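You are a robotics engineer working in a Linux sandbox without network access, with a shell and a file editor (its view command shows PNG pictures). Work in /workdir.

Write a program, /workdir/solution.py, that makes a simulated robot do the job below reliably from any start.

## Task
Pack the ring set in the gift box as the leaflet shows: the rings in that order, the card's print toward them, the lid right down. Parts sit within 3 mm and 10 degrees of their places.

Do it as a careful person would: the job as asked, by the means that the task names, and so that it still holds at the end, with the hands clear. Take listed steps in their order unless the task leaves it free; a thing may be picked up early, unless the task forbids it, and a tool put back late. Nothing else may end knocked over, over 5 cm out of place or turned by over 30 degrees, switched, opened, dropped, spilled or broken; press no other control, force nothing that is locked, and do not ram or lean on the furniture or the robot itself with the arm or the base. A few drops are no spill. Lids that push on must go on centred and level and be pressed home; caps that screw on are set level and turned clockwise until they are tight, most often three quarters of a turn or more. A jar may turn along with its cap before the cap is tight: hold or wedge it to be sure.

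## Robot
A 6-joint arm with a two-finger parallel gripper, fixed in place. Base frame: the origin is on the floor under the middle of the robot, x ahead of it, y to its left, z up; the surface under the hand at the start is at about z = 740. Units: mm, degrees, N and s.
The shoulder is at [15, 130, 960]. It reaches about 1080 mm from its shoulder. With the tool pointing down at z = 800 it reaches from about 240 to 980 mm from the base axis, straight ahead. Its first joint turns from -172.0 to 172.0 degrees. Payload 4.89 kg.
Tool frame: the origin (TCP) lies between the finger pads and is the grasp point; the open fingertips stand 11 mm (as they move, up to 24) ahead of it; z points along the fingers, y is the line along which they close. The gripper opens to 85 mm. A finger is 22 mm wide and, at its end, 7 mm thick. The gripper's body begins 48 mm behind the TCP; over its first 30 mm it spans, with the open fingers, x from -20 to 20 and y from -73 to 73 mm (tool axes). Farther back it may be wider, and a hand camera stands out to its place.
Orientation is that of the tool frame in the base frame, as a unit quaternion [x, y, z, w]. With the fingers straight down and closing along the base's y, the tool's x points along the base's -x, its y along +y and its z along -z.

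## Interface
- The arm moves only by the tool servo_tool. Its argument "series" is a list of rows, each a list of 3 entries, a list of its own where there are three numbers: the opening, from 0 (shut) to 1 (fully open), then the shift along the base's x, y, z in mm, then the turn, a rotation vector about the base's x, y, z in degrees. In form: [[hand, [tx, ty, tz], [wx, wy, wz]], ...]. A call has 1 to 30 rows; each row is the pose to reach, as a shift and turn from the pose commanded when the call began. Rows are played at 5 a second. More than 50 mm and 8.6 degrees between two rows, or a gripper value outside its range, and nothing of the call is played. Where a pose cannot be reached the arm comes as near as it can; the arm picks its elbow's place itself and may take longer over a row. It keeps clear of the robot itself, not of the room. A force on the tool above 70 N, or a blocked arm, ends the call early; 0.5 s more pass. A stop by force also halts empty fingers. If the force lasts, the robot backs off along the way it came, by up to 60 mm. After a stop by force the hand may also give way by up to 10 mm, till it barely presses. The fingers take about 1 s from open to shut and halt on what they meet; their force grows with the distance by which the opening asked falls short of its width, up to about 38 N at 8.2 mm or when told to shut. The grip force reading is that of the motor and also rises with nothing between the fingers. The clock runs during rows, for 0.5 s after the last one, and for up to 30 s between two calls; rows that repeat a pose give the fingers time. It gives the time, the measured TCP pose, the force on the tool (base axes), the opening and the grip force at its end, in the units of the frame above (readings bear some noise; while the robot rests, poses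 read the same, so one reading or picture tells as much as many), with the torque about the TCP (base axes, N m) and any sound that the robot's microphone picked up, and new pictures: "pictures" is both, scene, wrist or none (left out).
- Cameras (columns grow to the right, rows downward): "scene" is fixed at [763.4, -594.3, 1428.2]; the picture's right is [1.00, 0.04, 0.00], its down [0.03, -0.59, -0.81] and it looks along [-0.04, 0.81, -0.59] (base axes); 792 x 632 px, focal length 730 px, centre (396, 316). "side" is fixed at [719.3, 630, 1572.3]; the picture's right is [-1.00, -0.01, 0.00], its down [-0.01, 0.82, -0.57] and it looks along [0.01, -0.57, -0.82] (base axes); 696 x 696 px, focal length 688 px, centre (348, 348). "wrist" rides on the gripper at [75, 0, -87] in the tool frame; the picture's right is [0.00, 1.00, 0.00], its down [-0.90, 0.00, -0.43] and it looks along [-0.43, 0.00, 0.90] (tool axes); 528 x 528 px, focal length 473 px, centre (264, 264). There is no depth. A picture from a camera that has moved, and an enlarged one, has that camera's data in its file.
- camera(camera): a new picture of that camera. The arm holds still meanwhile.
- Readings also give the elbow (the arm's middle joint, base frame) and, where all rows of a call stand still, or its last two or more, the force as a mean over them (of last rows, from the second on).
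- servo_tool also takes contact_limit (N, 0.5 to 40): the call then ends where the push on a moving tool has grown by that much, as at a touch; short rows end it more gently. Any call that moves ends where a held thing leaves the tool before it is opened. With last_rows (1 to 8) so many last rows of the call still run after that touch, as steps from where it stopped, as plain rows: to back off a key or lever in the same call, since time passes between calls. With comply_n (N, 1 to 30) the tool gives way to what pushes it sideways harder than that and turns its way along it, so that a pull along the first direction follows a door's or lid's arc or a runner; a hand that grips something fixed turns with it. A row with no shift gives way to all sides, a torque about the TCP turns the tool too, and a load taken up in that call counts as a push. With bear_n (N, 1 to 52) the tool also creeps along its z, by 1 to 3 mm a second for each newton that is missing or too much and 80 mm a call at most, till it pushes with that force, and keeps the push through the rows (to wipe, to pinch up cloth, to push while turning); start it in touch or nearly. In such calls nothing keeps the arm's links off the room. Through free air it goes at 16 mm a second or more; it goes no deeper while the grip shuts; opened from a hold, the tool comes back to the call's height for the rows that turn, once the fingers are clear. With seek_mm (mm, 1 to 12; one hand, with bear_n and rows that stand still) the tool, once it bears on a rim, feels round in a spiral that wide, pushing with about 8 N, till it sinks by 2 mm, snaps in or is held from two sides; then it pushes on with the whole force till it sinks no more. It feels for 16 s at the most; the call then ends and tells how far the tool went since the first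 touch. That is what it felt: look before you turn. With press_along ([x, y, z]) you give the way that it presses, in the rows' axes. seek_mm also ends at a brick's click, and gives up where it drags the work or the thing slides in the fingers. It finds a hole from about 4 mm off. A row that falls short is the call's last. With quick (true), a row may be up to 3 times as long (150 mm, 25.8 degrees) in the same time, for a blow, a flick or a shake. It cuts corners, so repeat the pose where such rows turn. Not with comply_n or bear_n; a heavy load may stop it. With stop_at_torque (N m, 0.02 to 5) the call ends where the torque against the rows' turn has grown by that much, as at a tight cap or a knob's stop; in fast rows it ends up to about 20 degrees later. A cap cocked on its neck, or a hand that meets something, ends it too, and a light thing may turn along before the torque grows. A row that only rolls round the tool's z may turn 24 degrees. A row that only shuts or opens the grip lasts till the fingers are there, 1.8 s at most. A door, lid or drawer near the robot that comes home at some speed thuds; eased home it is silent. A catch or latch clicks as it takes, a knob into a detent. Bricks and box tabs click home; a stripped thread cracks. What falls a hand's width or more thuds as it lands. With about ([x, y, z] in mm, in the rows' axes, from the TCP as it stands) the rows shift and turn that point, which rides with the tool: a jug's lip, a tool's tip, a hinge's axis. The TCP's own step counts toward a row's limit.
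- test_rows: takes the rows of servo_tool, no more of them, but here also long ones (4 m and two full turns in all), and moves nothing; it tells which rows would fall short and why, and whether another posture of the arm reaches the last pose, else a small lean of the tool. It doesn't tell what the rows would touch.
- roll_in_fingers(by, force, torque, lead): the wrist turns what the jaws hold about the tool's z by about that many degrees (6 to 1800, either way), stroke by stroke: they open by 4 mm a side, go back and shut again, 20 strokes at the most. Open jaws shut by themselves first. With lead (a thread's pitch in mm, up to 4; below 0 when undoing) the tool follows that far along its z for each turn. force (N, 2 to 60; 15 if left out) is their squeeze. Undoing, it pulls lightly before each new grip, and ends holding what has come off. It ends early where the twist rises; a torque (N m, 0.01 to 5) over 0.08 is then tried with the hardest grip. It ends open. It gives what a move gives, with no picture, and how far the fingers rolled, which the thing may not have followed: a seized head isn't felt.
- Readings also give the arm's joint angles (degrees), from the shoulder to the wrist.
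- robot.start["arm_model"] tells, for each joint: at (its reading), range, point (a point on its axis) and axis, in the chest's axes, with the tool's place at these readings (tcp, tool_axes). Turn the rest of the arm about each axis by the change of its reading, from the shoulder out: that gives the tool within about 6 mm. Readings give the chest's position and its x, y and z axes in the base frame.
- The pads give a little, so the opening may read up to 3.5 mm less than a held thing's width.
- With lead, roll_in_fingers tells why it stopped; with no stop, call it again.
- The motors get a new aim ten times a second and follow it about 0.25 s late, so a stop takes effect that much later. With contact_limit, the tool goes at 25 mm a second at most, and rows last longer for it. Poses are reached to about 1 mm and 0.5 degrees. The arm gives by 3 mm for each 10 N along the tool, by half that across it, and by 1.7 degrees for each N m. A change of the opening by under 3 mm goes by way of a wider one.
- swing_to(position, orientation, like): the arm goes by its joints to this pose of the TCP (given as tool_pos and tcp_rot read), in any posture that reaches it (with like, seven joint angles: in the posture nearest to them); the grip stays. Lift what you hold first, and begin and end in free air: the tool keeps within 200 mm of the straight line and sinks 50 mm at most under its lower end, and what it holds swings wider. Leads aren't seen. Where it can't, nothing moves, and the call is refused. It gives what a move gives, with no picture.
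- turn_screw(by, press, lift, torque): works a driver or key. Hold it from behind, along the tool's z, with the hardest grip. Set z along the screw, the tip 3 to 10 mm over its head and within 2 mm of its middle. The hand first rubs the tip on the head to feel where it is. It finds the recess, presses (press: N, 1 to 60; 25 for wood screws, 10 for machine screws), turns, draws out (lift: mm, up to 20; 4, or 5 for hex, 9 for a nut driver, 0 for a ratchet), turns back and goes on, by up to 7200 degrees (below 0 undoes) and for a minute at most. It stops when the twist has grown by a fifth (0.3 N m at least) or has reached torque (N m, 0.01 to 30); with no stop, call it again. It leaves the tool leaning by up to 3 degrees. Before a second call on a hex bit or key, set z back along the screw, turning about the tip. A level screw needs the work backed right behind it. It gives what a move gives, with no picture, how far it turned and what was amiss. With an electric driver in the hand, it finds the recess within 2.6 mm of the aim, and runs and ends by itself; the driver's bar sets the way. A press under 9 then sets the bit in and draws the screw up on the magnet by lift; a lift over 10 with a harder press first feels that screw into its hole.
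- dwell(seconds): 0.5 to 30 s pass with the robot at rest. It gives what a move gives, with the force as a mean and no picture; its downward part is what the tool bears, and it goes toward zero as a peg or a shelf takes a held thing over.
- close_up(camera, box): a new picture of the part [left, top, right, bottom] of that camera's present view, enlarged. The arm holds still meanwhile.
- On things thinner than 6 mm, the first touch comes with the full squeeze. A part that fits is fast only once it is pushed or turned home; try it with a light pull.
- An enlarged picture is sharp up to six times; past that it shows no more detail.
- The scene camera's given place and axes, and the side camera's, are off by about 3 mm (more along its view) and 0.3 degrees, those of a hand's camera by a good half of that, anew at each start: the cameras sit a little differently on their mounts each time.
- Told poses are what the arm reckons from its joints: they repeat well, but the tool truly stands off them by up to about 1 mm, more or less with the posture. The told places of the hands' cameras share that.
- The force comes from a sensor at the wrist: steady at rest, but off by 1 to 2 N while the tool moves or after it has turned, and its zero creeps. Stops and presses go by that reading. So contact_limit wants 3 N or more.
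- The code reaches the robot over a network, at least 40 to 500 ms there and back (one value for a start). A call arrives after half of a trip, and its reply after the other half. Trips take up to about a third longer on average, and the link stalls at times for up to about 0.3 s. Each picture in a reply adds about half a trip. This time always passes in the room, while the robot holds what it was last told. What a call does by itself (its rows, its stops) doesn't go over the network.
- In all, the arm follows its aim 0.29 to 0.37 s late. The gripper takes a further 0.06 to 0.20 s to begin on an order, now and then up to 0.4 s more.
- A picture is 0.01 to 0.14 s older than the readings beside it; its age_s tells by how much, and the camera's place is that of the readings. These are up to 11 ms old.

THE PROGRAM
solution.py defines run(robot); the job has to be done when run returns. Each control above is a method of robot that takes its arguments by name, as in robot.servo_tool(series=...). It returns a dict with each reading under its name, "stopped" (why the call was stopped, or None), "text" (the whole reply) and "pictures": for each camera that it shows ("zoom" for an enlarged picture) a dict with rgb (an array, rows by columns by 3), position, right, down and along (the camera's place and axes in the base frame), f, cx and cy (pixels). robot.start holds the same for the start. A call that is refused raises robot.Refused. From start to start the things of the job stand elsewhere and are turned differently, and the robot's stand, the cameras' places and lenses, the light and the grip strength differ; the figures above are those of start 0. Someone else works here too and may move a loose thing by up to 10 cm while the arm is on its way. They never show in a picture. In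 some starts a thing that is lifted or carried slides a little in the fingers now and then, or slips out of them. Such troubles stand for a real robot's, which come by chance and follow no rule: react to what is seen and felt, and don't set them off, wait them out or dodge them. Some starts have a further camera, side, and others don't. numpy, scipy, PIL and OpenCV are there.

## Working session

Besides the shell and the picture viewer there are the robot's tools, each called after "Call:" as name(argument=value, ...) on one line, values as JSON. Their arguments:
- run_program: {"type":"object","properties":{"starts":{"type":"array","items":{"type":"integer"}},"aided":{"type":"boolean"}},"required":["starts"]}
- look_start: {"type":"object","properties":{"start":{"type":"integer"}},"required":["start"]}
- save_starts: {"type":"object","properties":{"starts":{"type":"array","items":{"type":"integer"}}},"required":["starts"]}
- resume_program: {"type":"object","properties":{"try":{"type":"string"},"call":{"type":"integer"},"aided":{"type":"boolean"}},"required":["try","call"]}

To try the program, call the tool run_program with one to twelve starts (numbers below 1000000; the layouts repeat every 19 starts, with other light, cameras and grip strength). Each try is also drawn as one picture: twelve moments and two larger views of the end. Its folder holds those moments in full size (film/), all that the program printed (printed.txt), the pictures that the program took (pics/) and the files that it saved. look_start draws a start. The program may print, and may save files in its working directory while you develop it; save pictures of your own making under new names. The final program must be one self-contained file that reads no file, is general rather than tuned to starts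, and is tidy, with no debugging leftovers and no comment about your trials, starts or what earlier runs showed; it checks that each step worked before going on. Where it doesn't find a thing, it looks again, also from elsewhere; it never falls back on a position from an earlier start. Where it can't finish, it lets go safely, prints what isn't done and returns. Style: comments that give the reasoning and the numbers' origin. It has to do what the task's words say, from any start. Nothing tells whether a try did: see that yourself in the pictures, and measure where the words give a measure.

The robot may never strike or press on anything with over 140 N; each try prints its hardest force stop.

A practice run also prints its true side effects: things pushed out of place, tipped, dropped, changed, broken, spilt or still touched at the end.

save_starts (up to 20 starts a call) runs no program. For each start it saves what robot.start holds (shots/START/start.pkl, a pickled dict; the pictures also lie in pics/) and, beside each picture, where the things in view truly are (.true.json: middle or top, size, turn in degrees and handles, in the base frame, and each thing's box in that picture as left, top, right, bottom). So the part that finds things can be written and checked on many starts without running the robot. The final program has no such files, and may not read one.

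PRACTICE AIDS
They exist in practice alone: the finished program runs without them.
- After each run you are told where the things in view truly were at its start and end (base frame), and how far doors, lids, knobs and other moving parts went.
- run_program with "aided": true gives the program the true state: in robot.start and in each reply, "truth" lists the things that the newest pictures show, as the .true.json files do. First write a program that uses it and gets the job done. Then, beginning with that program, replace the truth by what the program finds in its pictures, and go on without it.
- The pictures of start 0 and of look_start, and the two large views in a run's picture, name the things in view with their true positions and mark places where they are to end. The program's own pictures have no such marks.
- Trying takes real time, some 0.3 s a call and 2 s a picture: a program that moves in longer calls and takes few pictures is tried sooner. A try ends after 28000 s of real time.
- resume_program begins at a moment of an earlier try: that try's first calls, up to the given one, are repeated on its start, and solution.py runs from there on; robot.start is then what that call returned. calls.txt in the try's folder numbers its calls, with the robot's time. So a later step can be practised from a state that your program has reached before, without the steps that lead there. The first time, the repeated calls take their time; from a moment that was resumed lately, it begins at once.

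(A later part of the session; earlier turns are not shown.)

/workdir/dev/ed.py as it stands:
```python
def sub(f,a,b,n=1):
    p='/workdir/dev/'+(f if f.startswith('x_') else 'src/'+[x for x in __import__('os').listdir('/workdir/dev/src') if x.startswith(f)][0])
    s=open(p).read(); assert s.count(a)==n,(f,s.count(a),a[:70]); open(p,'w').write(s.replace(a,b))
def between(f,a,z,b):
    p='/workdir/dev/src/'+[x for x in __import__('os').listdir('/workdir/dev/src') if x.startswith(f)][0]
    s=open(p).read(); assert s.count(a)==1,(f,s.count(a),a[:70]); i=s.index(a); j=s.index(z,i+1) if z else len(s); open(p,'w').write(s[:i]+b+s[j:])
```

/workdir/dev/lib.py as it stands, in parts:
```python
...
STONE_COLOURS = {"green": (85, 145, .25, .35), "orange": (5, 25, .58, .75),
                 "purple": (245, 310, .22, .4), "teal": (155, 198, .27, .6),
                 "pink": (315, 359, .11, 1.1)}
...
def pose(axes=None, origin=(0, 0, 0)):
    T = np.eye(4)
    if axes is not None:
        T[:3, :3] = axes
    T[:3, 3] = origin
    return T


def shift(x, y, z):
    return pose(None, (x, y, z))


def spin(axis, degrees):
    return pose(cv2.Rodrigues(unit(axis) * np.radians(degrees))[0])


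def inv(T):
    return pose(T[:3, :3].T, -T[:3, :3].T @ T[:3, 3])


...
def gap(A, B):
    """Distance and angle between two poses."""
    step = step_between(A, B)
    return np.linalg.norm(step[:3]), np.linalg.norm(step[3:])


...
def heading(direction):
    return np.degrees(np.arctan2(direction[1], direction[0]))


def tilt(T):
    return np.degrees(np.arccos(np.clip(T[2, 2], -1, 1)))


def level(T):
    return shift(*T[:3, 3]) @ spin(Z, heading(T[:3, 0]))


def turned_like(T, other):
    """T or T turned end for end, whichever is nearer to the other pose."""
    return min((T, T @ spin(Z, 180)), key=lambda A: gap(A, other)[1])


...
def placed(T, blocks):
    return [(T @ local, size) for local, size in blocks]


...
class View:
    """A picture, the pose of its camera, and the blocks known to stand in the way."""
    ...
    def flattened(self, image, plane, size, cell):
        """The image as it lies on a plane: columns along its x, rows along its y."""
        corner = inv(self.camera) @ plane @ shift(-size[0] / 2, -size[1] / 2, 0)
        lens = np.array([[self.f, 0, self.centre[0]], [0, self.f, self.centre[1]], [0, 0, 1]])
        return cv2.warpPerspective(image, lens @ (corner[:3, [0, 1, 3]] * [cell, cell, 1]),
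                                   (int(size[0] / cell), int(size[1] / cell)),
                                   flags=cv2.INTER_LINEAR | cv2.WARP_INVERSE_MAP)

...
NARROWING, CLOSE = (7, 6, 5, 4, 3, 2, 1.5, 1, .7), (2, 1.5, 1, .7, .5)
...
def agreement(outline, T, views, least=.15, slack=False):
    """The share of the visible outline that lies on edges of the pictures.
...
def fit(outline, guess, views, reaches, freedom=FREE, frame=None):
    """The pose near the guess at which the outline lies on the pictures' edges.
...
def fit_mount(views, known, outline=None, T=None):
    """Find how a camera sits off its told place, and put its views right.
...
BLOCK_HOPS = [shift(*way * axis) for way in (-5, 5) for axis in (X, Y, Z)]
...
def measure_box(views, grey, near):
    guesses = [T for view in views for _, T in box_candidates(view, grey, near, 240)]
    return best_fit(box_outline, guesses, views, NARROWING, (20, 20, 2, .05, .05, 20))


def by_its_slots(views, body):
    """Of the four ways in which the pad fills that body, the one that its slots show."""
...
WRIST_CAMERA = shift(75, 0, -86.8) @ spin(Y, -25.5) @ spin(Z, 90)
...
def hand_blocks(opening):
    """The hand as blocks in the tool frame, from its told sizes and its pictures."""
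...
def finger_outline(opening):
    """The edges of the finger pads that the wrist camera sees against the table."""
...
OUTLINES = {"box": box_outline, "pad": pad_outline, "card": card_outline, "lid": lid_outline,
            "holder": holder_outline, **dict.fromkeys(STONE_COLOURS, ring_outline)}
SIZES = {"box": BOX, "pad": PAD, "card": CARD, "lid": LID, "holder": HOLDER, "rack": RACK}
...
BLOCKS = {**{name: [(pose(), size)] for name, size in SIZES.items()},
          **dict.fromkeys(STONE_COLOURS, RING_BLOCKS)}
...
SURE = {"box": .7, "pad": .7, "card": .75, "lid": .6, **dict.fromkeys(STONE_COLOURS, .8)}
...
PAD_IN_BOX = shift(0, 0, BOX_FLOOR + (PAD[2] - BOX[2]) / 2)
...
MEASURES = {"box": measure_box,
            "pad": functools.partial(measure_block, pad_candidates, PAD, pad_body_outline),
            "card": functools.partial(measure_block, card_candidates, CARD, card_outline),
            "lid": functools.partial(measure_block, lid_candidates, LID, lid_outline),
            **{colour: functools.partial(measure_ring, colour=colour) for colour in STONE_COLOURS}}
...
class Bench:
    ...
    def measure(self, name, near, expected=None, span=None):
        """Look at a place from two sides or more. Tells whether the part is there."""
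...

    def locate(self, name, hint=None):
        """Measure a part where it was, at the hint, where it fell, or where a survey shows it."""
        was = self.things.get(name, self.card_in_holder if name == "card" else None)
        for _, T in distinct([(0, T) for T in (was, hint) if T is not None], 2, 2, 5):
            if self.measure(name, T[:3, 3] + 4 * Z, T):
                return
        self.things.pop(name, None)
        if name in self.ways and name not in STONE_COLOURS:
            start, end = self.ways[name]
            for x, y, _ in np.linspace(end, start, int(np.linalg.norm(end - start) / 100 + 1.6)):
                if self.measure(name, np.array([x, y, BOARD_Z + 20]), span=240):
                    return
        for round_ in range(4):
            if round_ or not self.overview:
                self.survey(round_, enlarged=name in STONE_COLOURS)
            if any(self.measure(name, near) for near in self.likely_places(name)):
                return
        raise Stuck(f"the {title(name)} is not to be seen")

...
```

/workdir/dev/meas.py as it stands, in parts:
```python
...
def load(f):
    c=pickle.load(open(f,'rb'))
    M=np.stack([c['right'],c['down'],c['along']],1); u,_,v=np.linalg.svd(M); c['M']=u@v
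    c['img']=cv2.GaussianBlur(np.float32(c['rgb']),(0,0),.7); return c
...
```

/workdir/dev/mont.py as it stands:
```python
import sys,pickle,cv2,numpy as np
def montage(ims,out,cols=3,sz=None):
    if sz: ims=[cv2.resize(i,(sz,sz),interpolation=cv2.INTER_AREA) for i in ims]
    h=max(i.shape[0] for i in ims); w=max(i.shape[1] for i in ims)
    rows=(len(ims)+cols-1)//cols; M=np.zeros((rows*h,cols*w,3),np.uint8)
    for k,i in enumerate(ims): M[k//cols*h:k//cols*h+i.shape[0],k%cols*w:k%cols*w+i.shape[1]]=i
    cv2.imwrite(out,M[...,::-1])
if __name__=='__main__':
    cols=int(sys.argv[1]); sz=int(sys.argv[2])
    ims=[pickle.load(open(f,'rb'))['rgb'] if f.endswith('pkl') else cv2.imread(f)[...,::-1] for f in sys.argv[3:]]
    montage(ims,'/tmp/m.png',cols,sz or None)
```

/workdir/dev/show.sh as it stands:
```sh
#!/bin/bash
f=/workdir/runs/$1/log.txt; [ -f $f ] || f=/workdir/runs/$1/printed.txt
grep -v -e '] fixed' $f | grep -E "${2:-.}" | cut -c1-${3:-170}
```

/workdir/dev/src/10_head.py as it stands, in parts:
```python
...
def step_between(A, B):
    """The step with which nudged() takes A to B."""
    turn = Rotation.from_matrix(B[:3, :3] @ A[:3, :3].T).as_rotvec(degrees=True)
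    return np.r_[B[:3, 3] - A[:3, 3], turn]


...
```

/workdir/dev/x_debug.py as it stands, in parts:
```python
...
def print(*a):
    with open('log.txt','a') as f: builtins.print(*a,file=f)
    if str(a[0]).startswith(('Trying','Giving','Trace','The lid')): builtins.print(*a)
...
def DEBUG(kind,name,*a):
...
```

View /tmp/m.png

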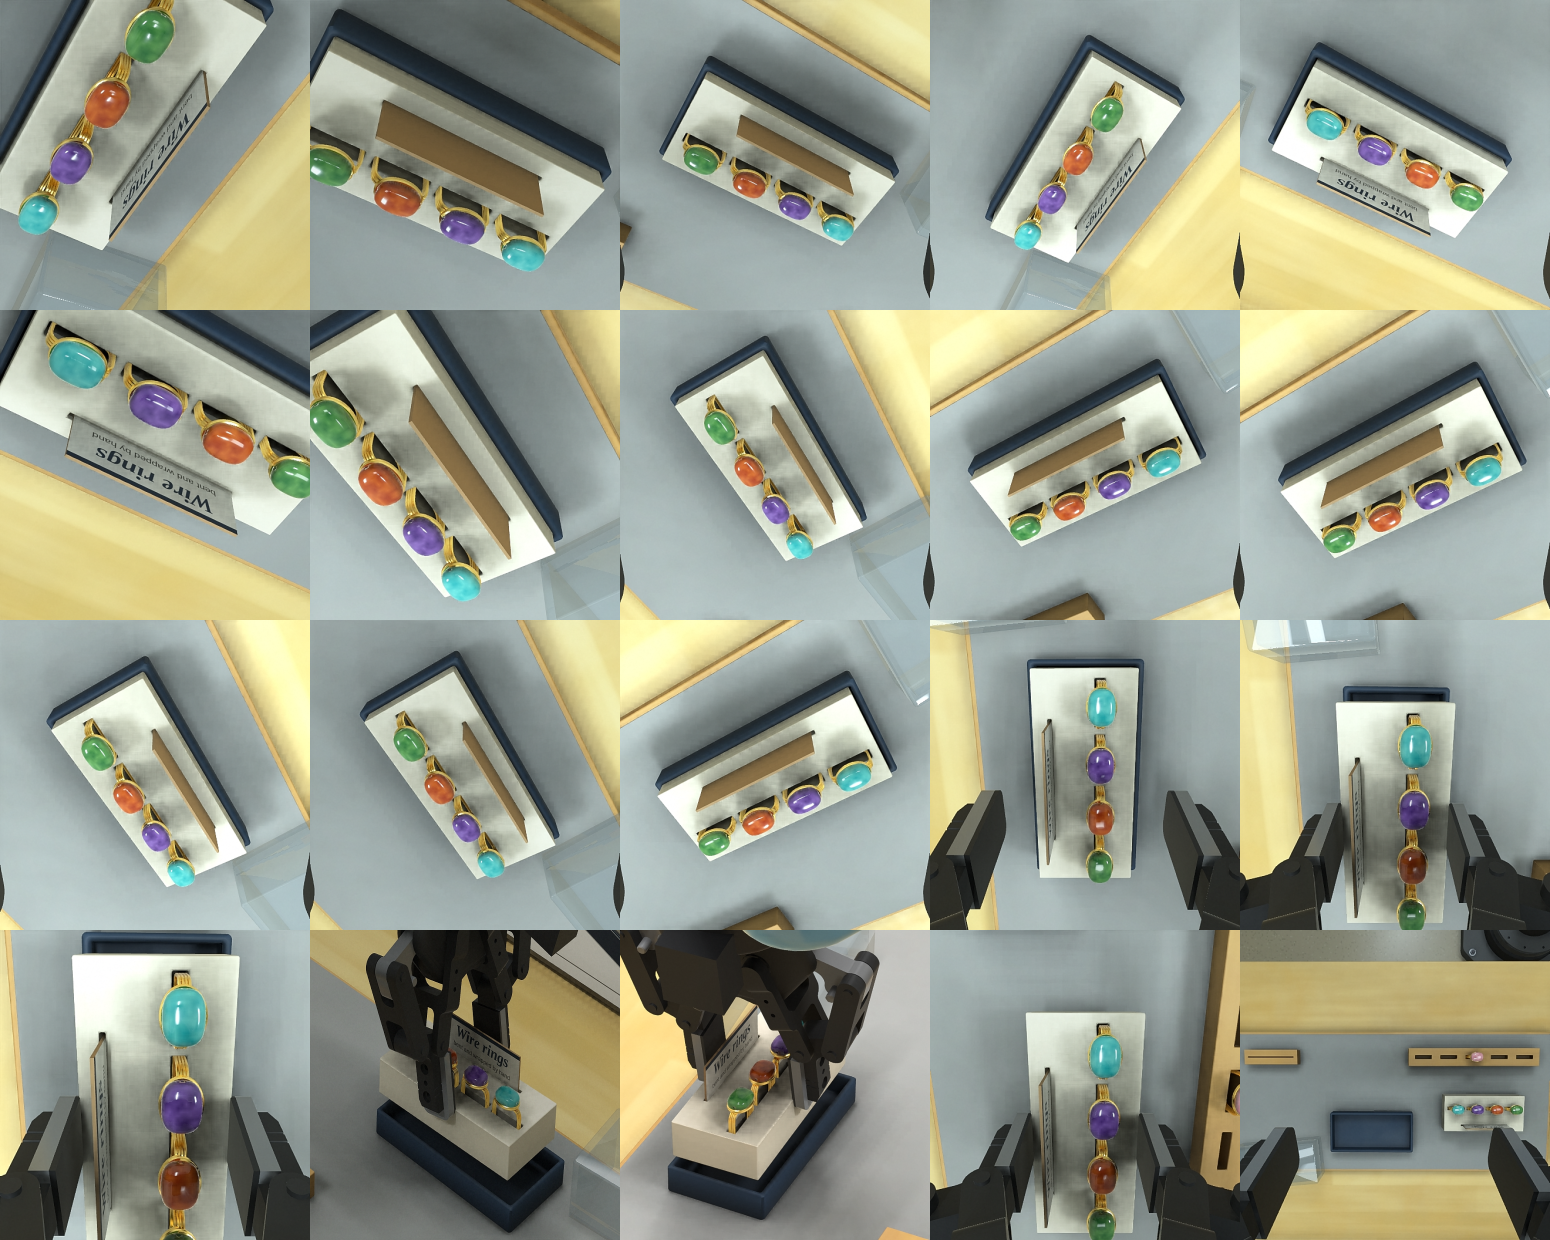

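```bash
cd /workdir/dev; cat > r1.py <<'E'
import json,glob,sys
from lib import *
np.set_printoptions(precision=2,suppress=True,linewidth=200)
RUN='/workdir/runs/045_start144/pics/'
def pic(n):
    f=glob.glob(RUN+'%03d_*.png'%n)[0]; d=json.load(open(f[:-4]+'.json')); d['rgb']=cv2.imread(f)[...,::-1]; return d
def V(n,err=pose(),w=85.2):
    v=View(pic(n),err); v.aim=v.told@inv(WRIST_CAMERA); v.blocks=placed(v.aim,hand_blocks(w)); return v
def show(T): return 'at %s yaw %.1f tilt %.1f'%(T[:3,3].round(1),heading(T[:3,0]),tilt(T))
board=shift(768,47,752)@spin(Z,-45)
v=V(5); grey=np.median(v.flattened(v.rgb,board,(300,160),3),(0,1)); grey*=min(1,255/1.4/grey.max())
views=[V(n) for n in (10,11,15,16,20,21)]+[V(23,w=40)]
fingers=[(views[i],finger_outline(85.2 if i<6 else 40),views[i].aim) for i in (0,2,4,6)]
fit_mount(views,fingers)
near=np.array([796,75,760.]); _,box=measure_box(views[1::2],grey,near)
err,box=fit_mount(views,fingers,box_outline,box); box=turned_like(level(box),board)
if __name__=='__main__':
    print('box',show(box),agreement(box_outline,box,views))
    vs=[V(n,err) for n in (443,445,447)]
    r,pad=MEASURES['pad'](vs,grey,near); pad=turned_like(pad,board); print('pad',r,show(pad))
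    for ns in ((456,458),(456,458,461),(452,454),(458,461),(461,463),(463,465)):
        vs=[V(n,err) for n in ns]
        for v in vs: v.blocks+=placed(pad,BLOCKS['pad'])
        T=fit(box_outline,box,vs,NARROWING[4:]+(.5,),(1,1,1,3,3,3))
        print(ns,'expected',show(T),agreement(box_outline,T,vs,.5,slack=True))
        r,T=measure_box(vs,grey,near); print('   search',show(T),r,agreement(box_outline,T,vs,.5,slack=True))
        T=fit(box_outline,pad@inv(PAD_IN_BOX),vs,NARROWING[4:]+(.5,),(1,1,1,3,3,3))
        print('   hint',show(T),agreement(box_outline,T,vs,.5,slack=True))
E
python3 r1.py
```

```text
box at [795.9  75.6 760.3] yaw -45.1 tilt 0.0 0.9653755128148234
pad 0.5644872178496052 at [797.6  72.8 767. ] yaw -45.3 tilt 0.3
(456, 458) expected at [794.6  75.3 760. ] yaw -44.5 tilt 2.7 0.8122918480457088
   search at [797.5  72.3 759.8] yaw 134.7 tilt 0.0 0.952807356374837 0.9855971277490357
   hint at [797.6  72.3 759.8] yaw -45.2 tilt 0.9 0.9886044152554537
(456, 458, 461) expected at [794.7  75.1 759.7] yaw -44.9 tilt 1.9 0.7661247688880363
   search at [797.6  72.2 759.9] yaw 134.7 tilt 0.0 0.9247526841319463 0.9773202954630252
   hint at [797.6  72.3 760. ] yaw -45.4 tilt 0.6 0.9738811943361004
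(452, 454) expected at [795.4  74.8 760.2] yaw -45.2 tilt 2.5 0.6458291183652163
   search at [797.5  72.2 759.1] yaw 134.6 tilt 0.0 0.9820197894543635 0.8882648342208772
   hint at [797.5  72.4 759.5] yaw -45.4 tilt 0.7 0.8846647107586316
(458, 461) expected at [794.9  74.9 760.1] yaw -45.0 tilt 1.4 0.7461352149959476
   search at [797.6  72.2 760.2] yaw 134.7 tilt 0.0 0.9426351071306539 0.9703596985037193
   hint at [797.6  72.2 760.2] yaw -45.4 tilt 0.2 0.9694989206859974
(461, 463) expected at [795.2  74.9 760.6] yaw -45.1 tilt 1.9 0.6672853105442552
   search at [797.6  72.1 759.7] yaw 134.6 tilt 0.0 0.9340504674703477 0.980304196369223
   hint at [797.6  72.1 759.8] yaw -45.5 tilt 0.7 0.9782482960093071
(463, 465) expected at [795.   75.  759.7] yaw -45.1 tilt 1.5 0.7266714101490331
   search at [797.4  72.3 759.1] yaw 134.7 tilt 0.0 0.9533274482724075 0.984114193855433
   hint at [797.4  72.5 759.5] yaw -45.4 tilt 1.8 0.9766105360469798
```

```bash
cd /workdir/dev; grep -n "DEBUG" src/*.py | cut -c1-170; ls ../runs/044_start124/*.pkl | wc -l; ./show.sh 044_start124 "expect|measure" 120 | head -50; nproc
```

```text
src/40_arm.py:141:        DEBUG("settled", _, miss)
src/50_world.py:181:        DEBUG("calibrated", "box", [agreement(box_outline, box, [view]) for view in views])
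src/50_world.py:197:        DEBUG("board", rating, board[:3, 3], heading(board[:3, 0]))
src/50_world.py:260:            DEBUG("expect", name, rate(T), T, views, expected)
src/50_world.py:263:        DEBUG("measure", name, rate(T), T, views)
src/50_world.py:269:            DEBUG("tumbled", name, rate(T), T, views)
src/60_job.py:188:    DEBUG("plan", name, (least, best), part)
src/60_job.py:365:        DEBUG("home", name, min((step_between(pose(), inv(home) @ self.bench.things[name]) for home in self.homes(name)), key=np.linalg.norm))
src/60_job.py:390:        DEBUG("last", name, rating, part, [view], bench.things[name])
src/60_job.py:404:        DEBUG("gripped", name)
src/60_job.py:422:        DEBUG("target", target, rating, seen, [view], noted)
src/60_job.py:429:            DEBUG("fixed", camera, agreement(outline, drift @ noted, [view]), error)
src/60_job.py:469:        DEBUG("held", name, rating, part, views, guess)
src/60_job.py:490:        DEBUG("lowered", self.held, step_between(tool, arm.measured))
src/60_job.py:494:            DEBUG("sought", self.held, step_between(tool, arm.measured))
src/60_job.py:497:            DEBUG("pushed", self.held, step_between(tool, arm.measured))
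src/60_job.py:544:        DEBUG("pressed", "lid", height)
src/60_job.py:609:        DEBUG("slid", "card", slide[1][:3, 3])
src/60_job.py:650:            DEBUG("stock", name)
54
[38 76s] measure pad #1 0.97/2 at [707.5 229.1 762.7] yaw 128.6 tilt 0.3
[43 89s] measure green #2 0.90/2 at [659.8  22.6 764.8] yaw 102.9 tilt 0.3
[48 100s] measure orange #3 0.93/2 at [673.1 108.2 764.9] yaw -112.2 tilt 0.4
[53 111s] measure purple #4 0.97/2 at [755.8 -11.5 764.8] yaw 77.6 tilt 0.1
[58 123s] measure teal #5 0.95/2 at [641.3 144.2 765.2] yaw 117.7 tilt 0.3
[63 134s] measure pink #6 0.86/2 at [661.6  61.4 771.4] yaw 135.0 tilt 0.7
[68 146s] expect card #7 0.88/2 at [ 856.1 -132.7  771.4] yaw -45.2 tilt 0.9 d [ 0.18  0.32  0.93 -0.69  0.51 -0.2 ]
[72 166s] measure lid #8 0.91/2 at [1036.4  -70.5  767.5] yaw 157.4 tilt 10.7
[76 179s] expect pad #9 0.93/2 at [707.5 229.1 762.4] yaw -51.5 tilt 0.1 d [ 0.   -0.02 -0.16 -0.2  -0.07 -0.05]
[90 208s] expect pad #11 0.03/2 at [707.4 229.2 762.2] yaw -50.8 tilt 0.3 d [-0.13  0.03 -0.06 -0.07  0.16  0.65]
[90 208s] measure pad #12 0.73/2 at [695.9 182.9 763.2] yaw 131.4 tilt 0.7
[94 217s] expect pad #13 0.57/2 at [695.9 182.3 763.3] yaw -48.6 tilt 0.7 d [ 0.37 -0.34  0.13  0.09  0.07  0.01]
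[94 217s] measure pad #14 0.97/2 at [704.5 172.9 762.6] yaw 131.4 tilt 0.4
[117 257s] expect pad #18 0.81/2 at [831.2  39.9 767.2] yaw -45.3 tilt 0.1 d [ 0.36 -0.29  0.3   0.13 -0.11 -0.07]
[127 278s] expect green #19 0.88/2 at [659.5  22.7 765.3] yaw 102.6 tilt 0.1 d [ 0.19  0.2   0.43 -0.18 -0.18 -0.24]
[150 318s] expect green #23 0.77/2 at [799.6  62.  779.8] yaw 134.6 tilt 0.9 d [ 0.05  0.45 -0.61  0.75  0.43 -0.18]
[160 340s] expect orange #24 0.93/2 at [672.9 108.2 765.1] yaw -112.3 tilt 0.1 d [ 0.09 -0.16  0.2  -0.07 -0.48 -0.07]
[187 385s] expect orange #28 0.79/2 at [816.6  44.4 780.1] yaw -45.7 tilt 0.2 d [-0.18 -0.39 -0.46  0.01  0.33 -0.29]
[197 405s] expect purple #29 0.95/2 at [755.7 -11.4 765.6] yaw 77.2 tilt 0.2 d [ 0.06  0.12  0.78 -0.08 -0.24 -0.43]
[224 452s] expect purple #33 0.80/2 at [835.7  25.3 780.2] yaw 134.4 tilt 0.4 d [-0.46  0.05 -0.36  0.1   0.25 -0.33]
[236 482s] expect teal #34 0.93/2 at [641.3 144.2 765.2] yaw 116.9 tilt 0.5 d [-0.01 -0.08  0.03 -0.18 -0.43 -0.8 ]
[259 524s] expect teal #38 0.79/2 at [853.5   7.5 780.2] yaw 134.3 tilt 0.9 d [-0.25  0.11 -0.77 -1.22 -0.04 -0.62]
[272 554s] expect card #39 0.85/2 at [ 856.1 -133.1  771.3] yaw -44.8 tilt 1.3 d [ 0.26 -0.31 -0.12  1.96 -0.31  0.4 ]
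[299 600s] expect card #43 0.95/2 at [842.7  51.4 782.6] yaw -45.1 tilt 0.8 d [-0.02  0.33 -0.74  0.97  0.31 -0.07]
[304 610s] expect pad #44 0.88/2 at [831.4  40.1 766.4] yaw -45.3 tilt 0.2 d [ 0.09  0.19 -0.56 -0.19 -0.05 -0.02]
[308 617s] expect green #45 0.79/2 at [799.7  61.6 779.8] yaw 134.8 tilt 0.7 d [-0.32  0.17 -0.   -0.12 -0.13  0.2 ]
[312 624s] expect orange #46 0.78/2 at [816.9  44.3 780.1] yaw -45.6 tilt 0.5 d [ 0.18  0.13 -0.04 -0.08  0.25  0.08]
[316 631s] expect purple #47 0.78/2 at [835.4  25.3 779.9] yaw 134.0 tilt 0.4 d [ 0.2   0.17 -0.32  0.04 -0.7  -0.37]
[320 639s] expect teal #48 0.78/2 at [853.3   7.5 780. ] yaw 134.0 tilt 0.5 d [ 0.13  0.18 -0.23  0.52 -0.37 -0.32]
[325 648s] expect card #49 0.95/2 at [842.6  51.3 782.7] yaw -45.1 tilt 0.2 d [ 0.08 -0.17  0.08 -0.85 -0.02  0.02]
[336 673s] expect lid #50 0.97/2 at [1036.5  -70.3  767.4] yaw 157.5 tilt 10.8 d [ 0.01 -0.2  -0.09  0.12 -0.06  0.03]
[367 730s] expect lid #54 0.72/2 at [830.8  39.2 786.1] yaw 134.8 tilt 0.4 d [ 0.11 -0.26 -0.21 -0.19 -0.49 -0.13]
2
```

```bash
cd /workdir/runs/045_start140; ls pics | grep png | sort -n | tr '\n' ' ' | sed 's/.png//g; s/_zoom/z/g; s/_wrist/W/g'
```

```text
000_scene 000_side 000W 001_scene 002W 003_side 005W 008W 011W 012z 016W 017z 021W 022z 024W 029W 032W 034W 037W 039W 042W 044z 047z 050z 054z 057z 061z 064z 068z 070z 074z 076z 080z 084z 087z 090z 092z 095z 097z 101z 109z 110z 111z 112z 122z 125z 130W 132W 134W 137z 139z 142z 149z 150z 151z 152z 155z 156z 157z 158z 172z 174z 177W 179W 181W 183z 186z 189z 201W 203W 206W 208z 210z 212z 214z 217z 219z 223W 225W 227W 229z 231z 234W 236W 238W 240z 242z 245W 247W 249W 251z 253z 258z 265z 275z 277z 280z 286z 287z 288z 289z 303z 305z 310W 312W 314W 316z 318z 321z 329z 342z 344z 348z 354z 355z 356z 357z 370z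 373z 375W 377W 379W 381z 383z 386z 392z 393z 394z 395z 409z 411z 413W 415W 417W 420z 423z 426z 436W 438W 440W 442z 446z 448z 450z 453z 459z 460z 461z 462z 476z 478z 480z 483z 485z 487z 489z 491z 493z 495z 497z 500z 502z 505z 508W 510W 512W 514z 516z 523z 530z 531z 532z 533z 543z 545z 
```

```bash
cd /workdir/runs/045_start140/pics; python3 ../../../dev/mont.py 5 310 {183,189}_zoom.png {201,203}_wrist.png {208,212,214,217,219,229,231,240,242,251,253,258,265,275,277,280}_zoom.png
```

```text
(no output)
```

View /tmp/m.png

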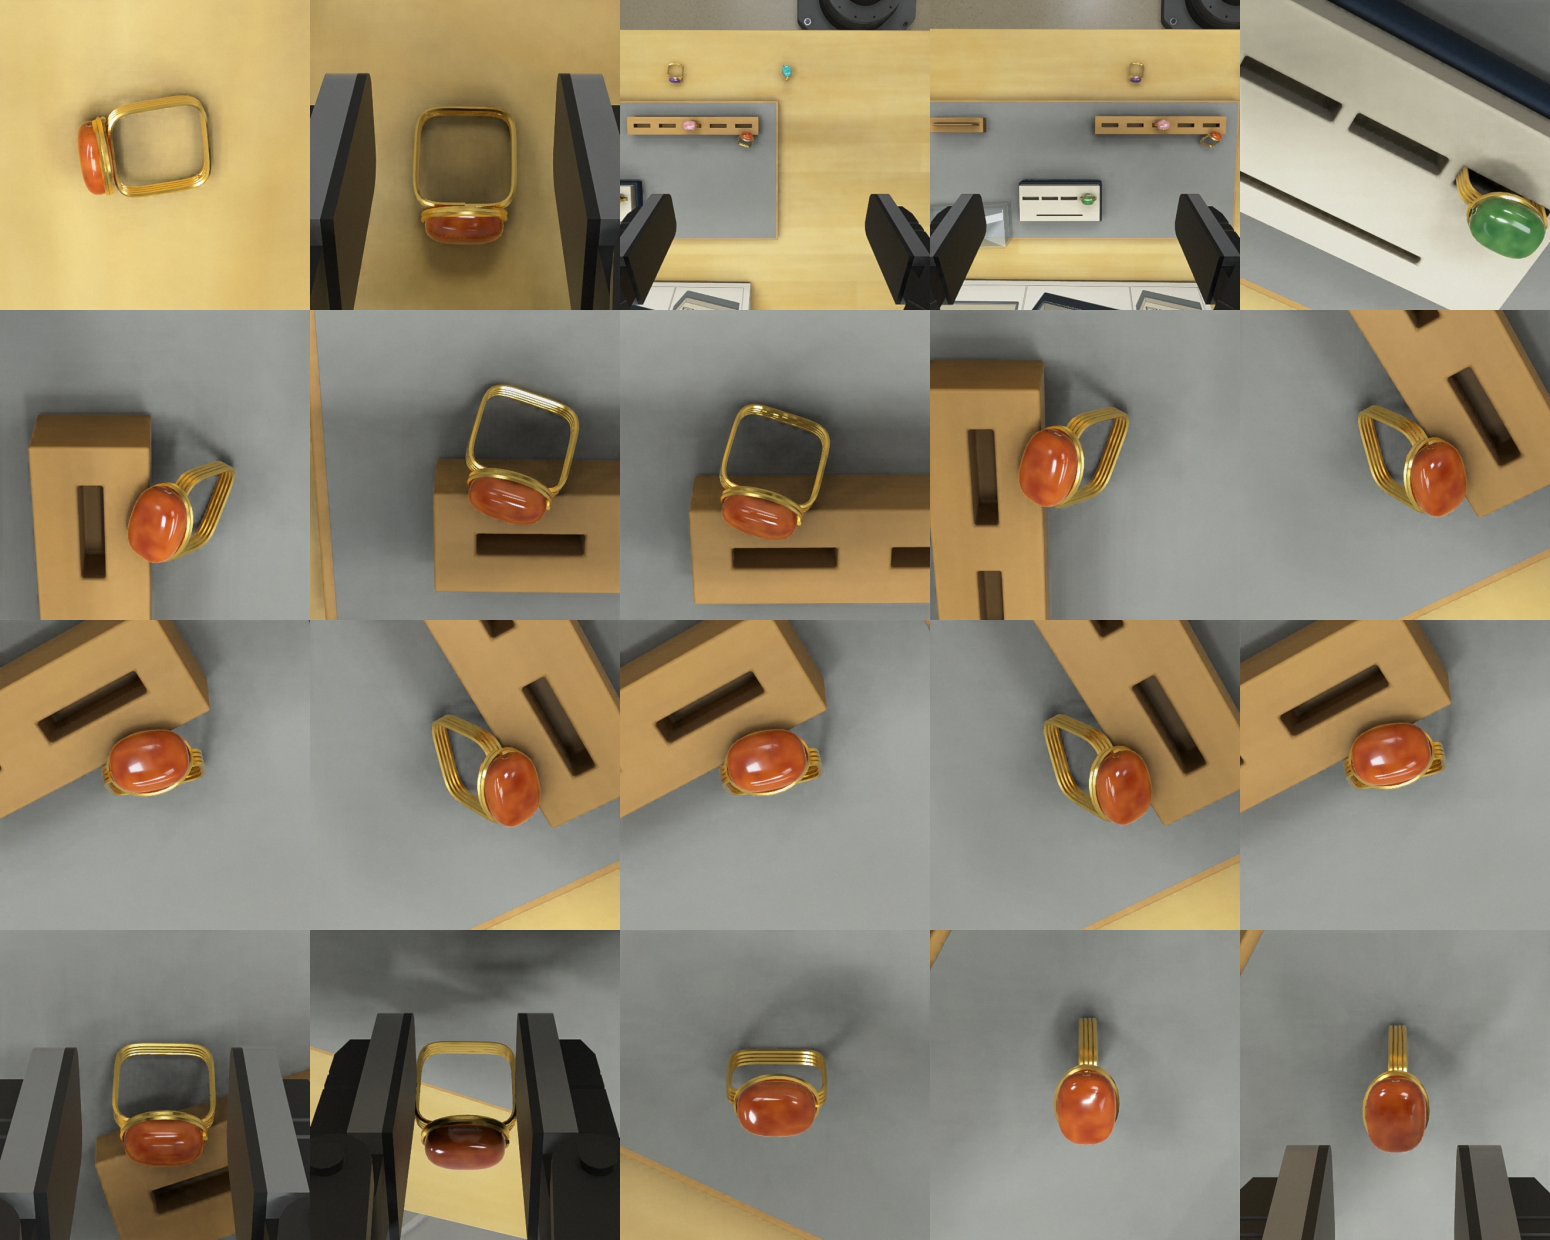

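```bash
cd /workdir/dev; cat p6.py; cat fake.py | head -60; cat c22.py | head -20
```

```text
import sys
if sys.argv[3]=='old':
    import lib_old; sys.modules['lib']=lib_old
from p4 import *
def flat(T):
    s=np.sign(T[2,1]); z=unit(T[:3,2]*[1,1,0]); R=spin(Z,heading(z)+90*s)@spin(X,81*s); return shift(T[0,3],T[1,3],752-lowest_point('teal',R))@R
for it in range(int(sys.argv[2])):
    n=rng.integers(19); p=packer(n); b=p.bench; B=b.board; name=rng.choice(['pad','lid','purple','purple'])
    for k in p.steps[:p.steps.index(name)]: b.things[k]=p.homes(k)[0]; p.packed.append(k)
    del b.things[name]
    kind=rng.choice(['lie','lie','side','112','down'] if name=='purple' else ['side','down'])
    while 1:
        yaw=rng.uniform(0,360)
        if name=='purple':
            R0={'lie':spin(X,81),'side':spin(Y,90),'112':spin(Y,112),'down':spin(X,173)}[kind]
            x,y=rng.uniform(-280,100),rng.uniform(-160,100); on=abs(x)<250 and abs(y)<100
            T=B@shift(x,y,-12*(not on)-lowest_point(name,R0))@spin(Z,yaw)@R0; room=clearance(apply(T,rp),b.obstacles()+([] if on else placed(B,[BB]))).min()
            if 0<room<25: break
        else:
            x,y=rng.uniform(-60,260)*(1 if name=='lid' else -1),rng.uniform(-60,135); S=SIZES[name]
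            T=B@(settle(S[[0,2,1]],x,y,yaw)@spin(X,90) if kind=='side' else settle(S,x,y,yaw)@spin(X,180))
            room=clearance(apply(T,block_skin((pose(),S),5)),b.obstacles()).min()
            if room>0 and np.hypot(*T[:2,3])<1030: break
    b.things[name]=T; log=[]; t0=time.time(); res='LOOP'
    def pick(nm,g): p.held,p.grip=nm,g
    def put(goal,*a):
        log.append(p.held[:2]+':'+desc(b,p.held,(p.grip,goal))); b.things[p.held]=flat(goal) if p.held in STONE_COLOURS and tilt(goal)>1 else goal; p.held=None
    p.pick,p.insert,p.set_down=pick,put,put; p.touch_lid=lambda *a:1
    for k in range(8):
        if any(within(b.things[name],h,.5,1) for h in p.homes(name)): res='ok'; break
        try: p.advance(name)
        except Trouble: res='NOHOLD'; break
    print(res,name,kind,it,n,'%.0f %.0f r%.0f room %.0f'%(x,y,np.hypot(*T[:2,3]),room),'%.0fs'%(time.time()-t0),len(log),log[:5],flush=True)
from ds import *
import json
KEY={'box':'blue gift box','pad':'ring pad','card':'care card','lid':'clear lid'}
class R:
    def __init__(s,n): s.start=pickle.load(open(f'../shots/{n}/start.pkl','rb'))
try: TH=pickle.load(open('things.pkl','rb'))
except Exception:
    TH={}
    for s in range(19,38):
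        d=data(s); S=views(d,'survey',CAL[s]); B=d['board']; TR=d['pics'][-1]['truth']; th={}
        grey=np.median(S[1].flattened(S[1].rgb,B,(300,180),3).reshape(-1,3),0)
        for n in ('green','orange','purple','teal','pad','lid'):
            k=KEY.get(n,n+' stone ring'); V=views(d,KEY.get(n,n),CAL[s]); r,T=MEASURES[n](V,grey,np.array(TR[k]['centre'])); th[n]=by_its_slots(V,T) if n=='pad' else T
            if n in KEY: print(s,n,round(r,2),(th[n][:3,3]-TR[k]['centre']),round(heading(th[n][:3,0])-TR[k]['yaw']),round(tilt(th[n])),TR[k]['tilt'])
        TH[s-19]=(B,find_leaflet(views(d,'leaflet',CAL[s])[0],grey,B),th,grey)
    pickle.dump(TH,open('things.pkl','wb'))
def packer(n):
    p=Packer(R(n)); b=p.bench; b.board,b.leaflet,th,b.grey=TH[n]; b.things=dict(th); B=b.board
    b.things.update(box=B@shift(0,40,8),rack=B@shift(*RACK_AT),holder=B@shift(*HOLDER_AT),pink=B@shift(-135,-65,16.6)); b.things['card']=b.card_in_holder
    p.order=['green','orange','purple','teal']; return p
def desc(b,name,f):
    if not f: return 'NONE'
    g,goal=f; return 'w%.0f c%.0f s%.0f/%.0f->%.0f'%(g.width,g.cost,180-tilt(b.things[name]@g.tool),180-tilt(goal@g.tool),tilt(goal))
import re,glob,sys,numpy as np
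R={}
for f in sorted(glob.glob(sys.argv[1])):
    for m in re.finditer(r'\] home (\w+) \[(.*?)\]',open(f).read()):
        v=np.array(m.group(2).split(),float); d,a=np.linalg.norm(v[:3]),np.linalg.norm(v[3:])
        k=m.group(1) if m.group(1) in('pad','card','lid') else 'ring'
        if d<8 and a<25: R.setdefault(k,[]).append((d,a,f.split('/')[2],v))
for k,L in R.items():
    A=np.array([l[:2] for l in L]); print(k,len(L),np.percentile(A,[50,90,99,100],axis=0).T.round(1).tolist())
    lim=(1.2,1.5) if k in('pad','lid') else (2,6.5)
    for l in L:
        if l[0]>lim[0] or l[1]>lim[1]: print('   ',l[2],l[3])
```

```bash
cd /workdir/dev; cat > r2.py <<'E'
import glob,sys,pickle,collections,time
from lib import *
np.set_printoptions(precision=2,suppress=True,linewidth=200)
def load(f):
    kind,name,rating,T,vs,extra=pickle.load(open(f,'rb')); views=[]
    for d in vs:
        v=View.__new__(View); v.__dict__.update(d)
        lab = cv2.cvtColor(np.float32(v.rgb) / 255, cv2.COLOR_RGB2Lab)
        v.lab = cv2.GaussianBlur(lab * np.float32([1, 1.5, 1.5]), (0, 0), .7); views.append(v)
    return kind,name,rating,T,views,extra
if __name__=='__main__':
    rng=np.random.default_rng(0); st=collections.defaultdict(collections.Counter); gaps=collections.defaultdict(list)
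    files=[f for f in sorted(glob.glob('/workdir/runs/04[34]_*/d*_expect_*.jpg'))]
    rng.shuffle(files)
    for j in files[:int(sys.argv[1])]:
        kind,name,rating,T,views,extra=load(j.split('_expect')[0]+'.pkl')
        if rating+.08<SURE[name]-.05*(len(views)-2): continue
        outline=pad_body_outline if name=='pad' else OUTLINES[name]
        key='ring' if name in STONE_COLOURS else name
        rate=lambda T: agreement(outline,T,views,*([] if key=='ring' else [.5]),slack=True)
        for k in range(2 if key=='ring' else 4):
            d=rng.uniform(2,7); a=rng.uniform(0,6.28); E=shift(d*np.cos(a),d*np.sin(a),0)@T
            F=fit(outline,E,views,NARROWING[4:]+(.5,),(1,1,1,3,3,3)); r=rate(F)
            acc=r+.08>SURE[name]-.05*(len(views)-2); wrong=gap(F,T)[0]>1.2
            st[key]['acc wrong' if acc and wrong else 'acc right' if acc else 'rej']+=1
            if acc and wrong: gaps[key].append((round(rating,2),round(r,2),round(gap(F,T)[0],1)))
    for k in st: print(k,dict(st[k]),[tuple(map(float,g)) for g in gaps[k]][:40])
E
time python3 r2.py 200
```

```text
ring {'rej': 195, 'acc right': 51} []
pad {'acc wrong': 10, 'rej': 64, 'acc right': 10} [(0.78, 0.65, 3.8), (0.8, 0.67, 4.6), (0.87, 0.68, 4.4), (0.93, 0.67, 2.3), (0.95, 0.68, 5.4), (0.83, 0.68, 1.9), (0.83, 0.66, 1.6), (0.95, 0.64, 4.0), (0.97, 0.63, 2.4), (0.84, 0.7, 4.2)]
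card {'rej': 97, 'acc right': 36, 'acc wrong': 3} [(0.84, 0.78, 1.2), (0.95, 0.69, 1.6), (0.91, 0.7, 1.4)]
lid {'rej': 44, 'acc wrong': 11, 'acc right': 5} [(0.72, 0.56, 4.0), (0.72, 0.56, 4.0), (0.95, 0.66, 3.8), (0.95, 0.69, 4.9), (0.86, 0.59, 3.1), (0.86, 0.56, 4.0), (0.77, 0.57, 4.0), (0.77, 0.52, 3.7), (0.86, 0.62, 4.0), (0.9, 0.54, 4.3), (0.77, 0.54, 4.2)]
real	0m24.101s
user	0m23.298s
sys	0m0.311s
```

```bash
cd /workdir/dev; cat > r3.py <<'E'
from r2 import *
rng=np.random.default_rng(0); st=collections.defaultdict(collections.Counter); gaps=collections.defaultdict(list)
files=[f for f in sorted(glob.glob('/workdir/runs/0[24][348]_*/d*_expect_*.jpg')) if f.endswith(('pad.jpg','lid.jpg','box.jpg','card.jpg'))]
print(len(files)); rng.shuffle(files); part=int(sys.argv[1])
for j in files[part::2][:220]:
    kind,name,rating,T,views,extra=load(j.split('_expect')[0]+'.pkl')
    lim=SURE[name]-.05*(len(views)-2)
    outline=pad_body_outline if name=='pad' else OUTLINES[name]
    rate=lambda T: agreement(outline,T,views,.5,slack=True)
    def new(E):
        fits=[fit(outline,E@h,views,NARROWING[4:]+(.5,),(1,1,1,3,3,3)) for h in [pose()]+BLOCK_HOPS]
        rs=[rate(F)+.08*(k==0) for k,F in enumerate(fits)]; k=int(np.argmax(rs)); return rs[k],fits[k],k,rs
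    r,F,k,rs=new(extra[0])
    if k and r>lim: print('MOVED',j[14:],'%.2f'%rating,np.array(rs),step_between(pose(),inv(T)@F))
    if rating+.08<lim: continue
    for k in range(2):
        d=rng.uniform(2,7); a=rng.uniform(0,6.28); E=shift(d*np.cos(a),d*np.sin(a),0)@T
        r,F,k,rs=new(E)
        acc=r>lim; wrong=gap(F,T)[0]>1.2
        st[name]['acc wrong' if acc and wrong else 'acc right' if acc else 'rej']+=1
        if acc and wrong: gaps[name].append((round(rating,2),round(r,2),k,round(gap(F,T)[0],1)))
for k in st: print(k,dict(st[k]),[tuple(map(float,g)) for g in gaps[k]][:40])
E
(OMP_NUM_THREADS=1 python3 r3.py 0 > /tmp/a.txt &  OMP_NUM_THREADS=1 python3 r3.py 1 > /tmp/b.txt; wait); cat /tmp/a.txt /tmp/b.txt
```

```text
395
MOVED 044_start125/d012_expect_pad.jpg 0.00 [0.52 0.52 0.36 0.82 0.44 0.18 0.12] [-1.52  1.29 -4.18 -2.06  2.54  1.07]
lid {'acc wrong': 5, 'acc right': 59, 'rej': 14} [(0.86, 0.61, 5.0, 4.6), (0.86, 0.65, 5.0, 5.2), (0.85, 0.61, 2.0, 3.8), (0.96, 0.68, 2.0, 5.7), (0.9, 0.61, 5.0, 4.5)]
pad {'acc wrong': 6, 'acc right': 77, 'rej': 35} [(0.99, 0.72, 1.0, 4.7), (0.9, 0.75, 0.0, 2.8), (0.96, 0.79, 0.0, 1.5), (0.92, 0.76, 0.0, 1.6), (0.87, 0.7, 1.0, 4.0), (0.91, 0.71, 0.0, 2.0)]
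card {'acc right': 148, 'rej': 29, 'acc wrong': 5} [(0.97, 0.82, 0.0, 1.4), (0.86, 0.81, 0.0, 1.8), (0.85, 0.84, 0.0, 1.7), (0.86, 0.86, 4.0, 1.9), (0.82, 0.89, 0.0, 2.3)]
395
lid {'acc right': 54, 'rej': 15, 'acc wrong': 3} [(0.91, 0.64, 2.0, 5.0), (0.77, 0.64, 0.0, 3.3), (0.85, 0.62, 2.0, 2.9)]
card {'rej': 24, 'acc right': 176, 'acc wrong': 2} [(0.76, 0.75, 1.0, 2.3), (0.85, 0.78, 0.0, 1.6)]
pad {'acc right': 73, 'rej': 31, 'acc wrong': 2} [(0.95, 0.72, 2.0, 2.5), (0.97, 0.85, 0.0, 1.3)]
```

```bash
cd /workdir/dev; sed -n 250,305p src/50_world.py; cat p4.py
```

```text
        def rate(T):
            if T is None:
                return 0
            if name in STONE_COLOURS:  # known by its stone's colour, even if a slot hides the rest
                return agreement(outline, T, views, slack=True)
            likely = self.has_room(name, T) and LOOKS[name](views, self.grey, T)
            return agreement(outline, T, views, .5, slack=True) if likely else 0

        if expected is not None:
            T = fit(outline, expected, views, NARROWING[4:] + (.5,), (1, 1, 1, 3, 3, 3))
            DEBUG("expect", name, rate(T), T, views, expected)
            yield rate(T) + .08, T
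        _, T = MEASURES[name](views, self.grey, near)
        DEBUG("measure", name, rate(T), T, views)
        yield rate(T), T
        if name in ("pad", "card", "lid"):
            fits = [fit(outline, guess, views, NARROWING[3:])
                    for guess in tumbled_blocks(views, SIZES[name], self.floors())]
            _, T = polished(outline, sorted(fits, key=rate)[-1:], views, CLOSE, BLOCK_HOPS, .6)
            DEBUG("tumbled", name, rate(T), T, views)
            if T is not None:
                doubt = .03 if any(within(T, other, 2, 181) for other in earlier) else .1
                yield rate(T) - doubt, T if T[2, 2] > 0 else T @ spin(X, 180)
                earlier.append(T)

    def measure(self, name, near, expected=None, span=None):
        """Look at a place from two sides or more. Tells whether the part is there."""
        views, earlier, blocks, span = [], [], self.obstacles(name, "lid"), span or SPANS[name]
        small = span <= SPANS["card"]
        probes = near + corners((14, 14, 14)) * small

        def dislike(camera):
            sight = camera[:3, 2]
            alike = max((sight @ view.camera[:3, 2] for view in views), default=0)
            cost = 1200 * max(0, alike - .8) + 60 * hidden(probes, camera[:3, 3], blocks).mean()
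            if name == "card" and expected is not None:  # see its two faces in turn
                cost += 200 * ((-1) ** len(views) * sight @ expected[:3, 1] < .25)
            return cost

        for count in range(1, 5):
            self.look_at(near, 200 if small else 225, 35 if name == "card" else 28, dislike)
            views.append(self.arm.view("wrist", near, span))
            views[-1].blocks += blocks
            if count == 1:
                continue
            best = 0
            for rating, T in self.readings(name, views, near, expected, earlier):
                if rating > SURE[name] - .05 * (count - 2):
                    self.things[name] = (by_its_print(views, self.grey, T) if name == "card" else
                                         by_its_slots(views, T) if name == "pad" else T)
                    return True
                best = max(best, rating)
            if best < .35 and count > 1 + (span > SPANS[name]):
                break
        return False

from fake import *
import lib
np.set_printoptions(precision=0,suppress=True,linewidth=200)
seed=int(sys.argv[1]); rng=np.random.default_rng(seed)
rp=np.r_[band_curve(40)[0]+Y*1.8,band_curve(40)[0]-Y*1.8,stone_surface(unit(rng.normal(size=(60,3))))]
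BB=(shift(0,0,-6),BOARD)
def settle(size,x,y,yaw):
    T=shift(x,y,size[2]/2)@spin(Z,yaw); sk=block_skin((pose(),size),4)
    if abs(x)<250 and abs(y)<100: return T
    if block_distance(apply(shift(0,0,-12)@T,sk),BB).min()>0: return shift(0,0,-12)@T
    e=np.array([np.clip(x,-250,250),np.clip(y,-100,100),0]); ax=np.cross(Z,[x,y,0]-e)
    for a in np.arange(0,40,.5):
        U=shift(*e)@spin(ax,a)@shift(*-e)@T
        if apply(U,corners(size))[:,2].min()<-11.8: return U
def layout():
    n=rng.integers(19); p=packer(n); b=p.bench; B=b.board
    for k in p.order+['pad','lid']: del b.things[k]
    for k in ['lid','pad']+p.order:
        while 1:
            yaw=rng.uniform(0,360)
            if k in SIZES:
                x,y=(rng.uniform(115,275),rng.uniform(10,130)) if k=='lid' else (rng.uniform(-300,30),rng.uniform(-115,135))
                T=B@settle(SIZES[k],x,y,yaw); P=apply(T,block_skin((pose(),SIZES[k]),5)); ex=[]
            else:
                x,y=rng.uniform(-305,20),rng.uniform(-200,25); on=abs(x)<250 and abs(y)<100
                R0=spin(X,81) if rng.random()<(.1 if on else .55) else pose()
                T=B@shift(x,y,-12*(not on)-lowest_point(k,R0))@spin(Z,yaw)@R0; P=apply(T,rp); ex=[] if on else placed(B,[BB])
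            if clearance(P,b.obstacles()).min()>5 and clearance(P,ex).min()>0 and np.hypot(*T[:2,3])<1045: break
        b.things[k]=T
    return n,p
def sim(p):
    b=p.bench; log=[]
    def pick(name,g): p.held,p.grip=name,g; p.src=b.things[name]
    def put(goal,*a): log.append(p.held[:2]+':'+desc(b,p.held,(p.grip,goal))); b.things[p.held]=goal; p.held=None
    p.pick,p.insert,p.set_down=pick,put,put; p.touch_lid=lambda *a:1
    for name in p.steps:
        for k in range(6):
            if any(within(b.things[name],h,.5,1) for h in p.homes(name)): break
            try: p.advance(name)
            except Trouble: return name,log
        else: return name,log
        p.packed.append(name)
    return None,log
if __name__=='__main__':
  for it in range(int(sys.argv[2])):
    n,p=layout(); th=dict(p.bench.things); t0=time.time(); bad,log=sim(p); b=p.bench
    if bad:
        T=b.things[bad]; pickle.dump((n,dict(b.things),p.packed,bad),open(f'/tmp/bad_{seed}_{it}.pkl','wb'))
        print('BAD',seed,it,n,bad,T[:3,3],'r%.0f'%np.hypot(*T[:2,3]),apply(inv(b.board),T[:3,3]),'yaw %.0f tilt %.0f'%(heading(T[:3,0]),tilt(T)),log[-3:],flush=True)
    else: print('ok',len(log),'%.0fs'%(time.time()-t0),[l for l in log if int(l.split(' c')[1].split()[0])>=40],flush=True)
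```

```bash
cd /workdir/dev; cat > e_tmp.py <<'E'
from ed import *
between('50','''        if expected is not None:
            T = fit(outline, expected''','''        _, T = MEASURES[name](views, self.grey, near)''','''        if expected is not None:
            # Nudged by a few mm, a block still has edges along much of its old outline.
            hops = [pose()] + BLOCK_HOPS * (name in SIZES)
            fits = [fit(outline, expected @ hop, views, (3,) + CLOSE, (1, 1, 1, 3, 3, 3))
                    for hop in hops]
            ratings = [rate(T) + .08 * (T is fits[0]) for T in fits]
            DEBUG("expect", name, max(ratings) - .08, fits[np.argmax(ratings)], views, expected)
            yield max(ratings), fits[np.argmax(ratings)]
''')
sub('50','''                                         by_its_slots(views, T) if name == "pad" else T)
''','''                                         by_its_slots(views, T) if name == "pad" else
                                         level(T) if name == "box" else T)
''')
sub('50','''    def locate(self, name, hint=None):''','''    def confirm(self, *names):
        """Measure things anew where they are noted; a survey does not show a shift of a few mm."""
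        for name in dict.fromkeys(names):
            self.measure(name, self.things[name][:3, 3], self.things[name])

    def locate(self, name, hint=None):''')
E
python3 e_tmp.py; sed -n 335,385p src/60_job.py
```

```text
        self.source = None            # the pose from which it was taken

    def homes(self, name):
        """Where a part belongs; rings and lid may go in either way round."""
        things = self.bench.things
        if name == "pad":
            return [turned_like(things["box"], self.bench.board) @ PAD_IN_BOX]
        seat = level(things["pad"] @ shift(0, 0, PAD[2] / 2)) @ shift(0, 0, -DEPTHS[name])
        if name == "card":
            return [seat @ shift(0, CARD_SLOT_Y, CARD[2] / 2)]
        if name == "lid":
            home = seat @ shift(0, 0, LID[2] / 2)
        else:
            home = seat @ shift((self.order.index(name) - 1.5) * RING_PITCH, RING_SLOT_Y, BAND)
        return [home, home @ spin(Z, 180)]

    def is_home(self, name):
        """Within the task's 3 mm; pad and lid must lie quite flat.

        The card's slot lets it lean by 6 degrees at most, however much it may seem to.
        """
        bench, things = self.bench, self.bench.things
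        limits = {"pad": (2, 2), "lid": (2.5, 3), "card": (2.8, 12)}.get(name, (2.5, 8))

        def near(*bounds):
            return any(within(things[name], home, *bounds) for home in self.homes(name))

        if near(7, 14) and not near(*limits):  # the box may have been nudged along with it
            for each in ("box" if name == "pad" else "pad", name):
                bench.measure(each, things[each][:3, 3], things[each])
        DEBUG("home", name, min((step_between(pose(), inv(home) @ self.bench.things[name]) for home in self.homes(name)), key=np.linalg.norm))
        return near(*limits)

    # ---- handling
    def holding(self):
        return self.grip.least < self.arm.width < self.grip.width + 3

    def check_hold(self):
        if not self.holding():
            raise Trouble(f"the {title(self.held)} is not in the fingers")

    def clear_of(self, name, tool):
        """The pose above that one at which the fingertips are 10 mm over the part."""
        top = highest_point(name, self.bench.things[name])
        return backed_off(tool, max(30, top + 35 - tool[2, 3]))

    def pick(self, name, grip):
        arm, bench = self.arm, self.bench
        part = bench.things[name]
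        arm.set_opening(grip.width + grip.spare)
        bench.go(self.clear_of(name, part @ grip.tool))
```

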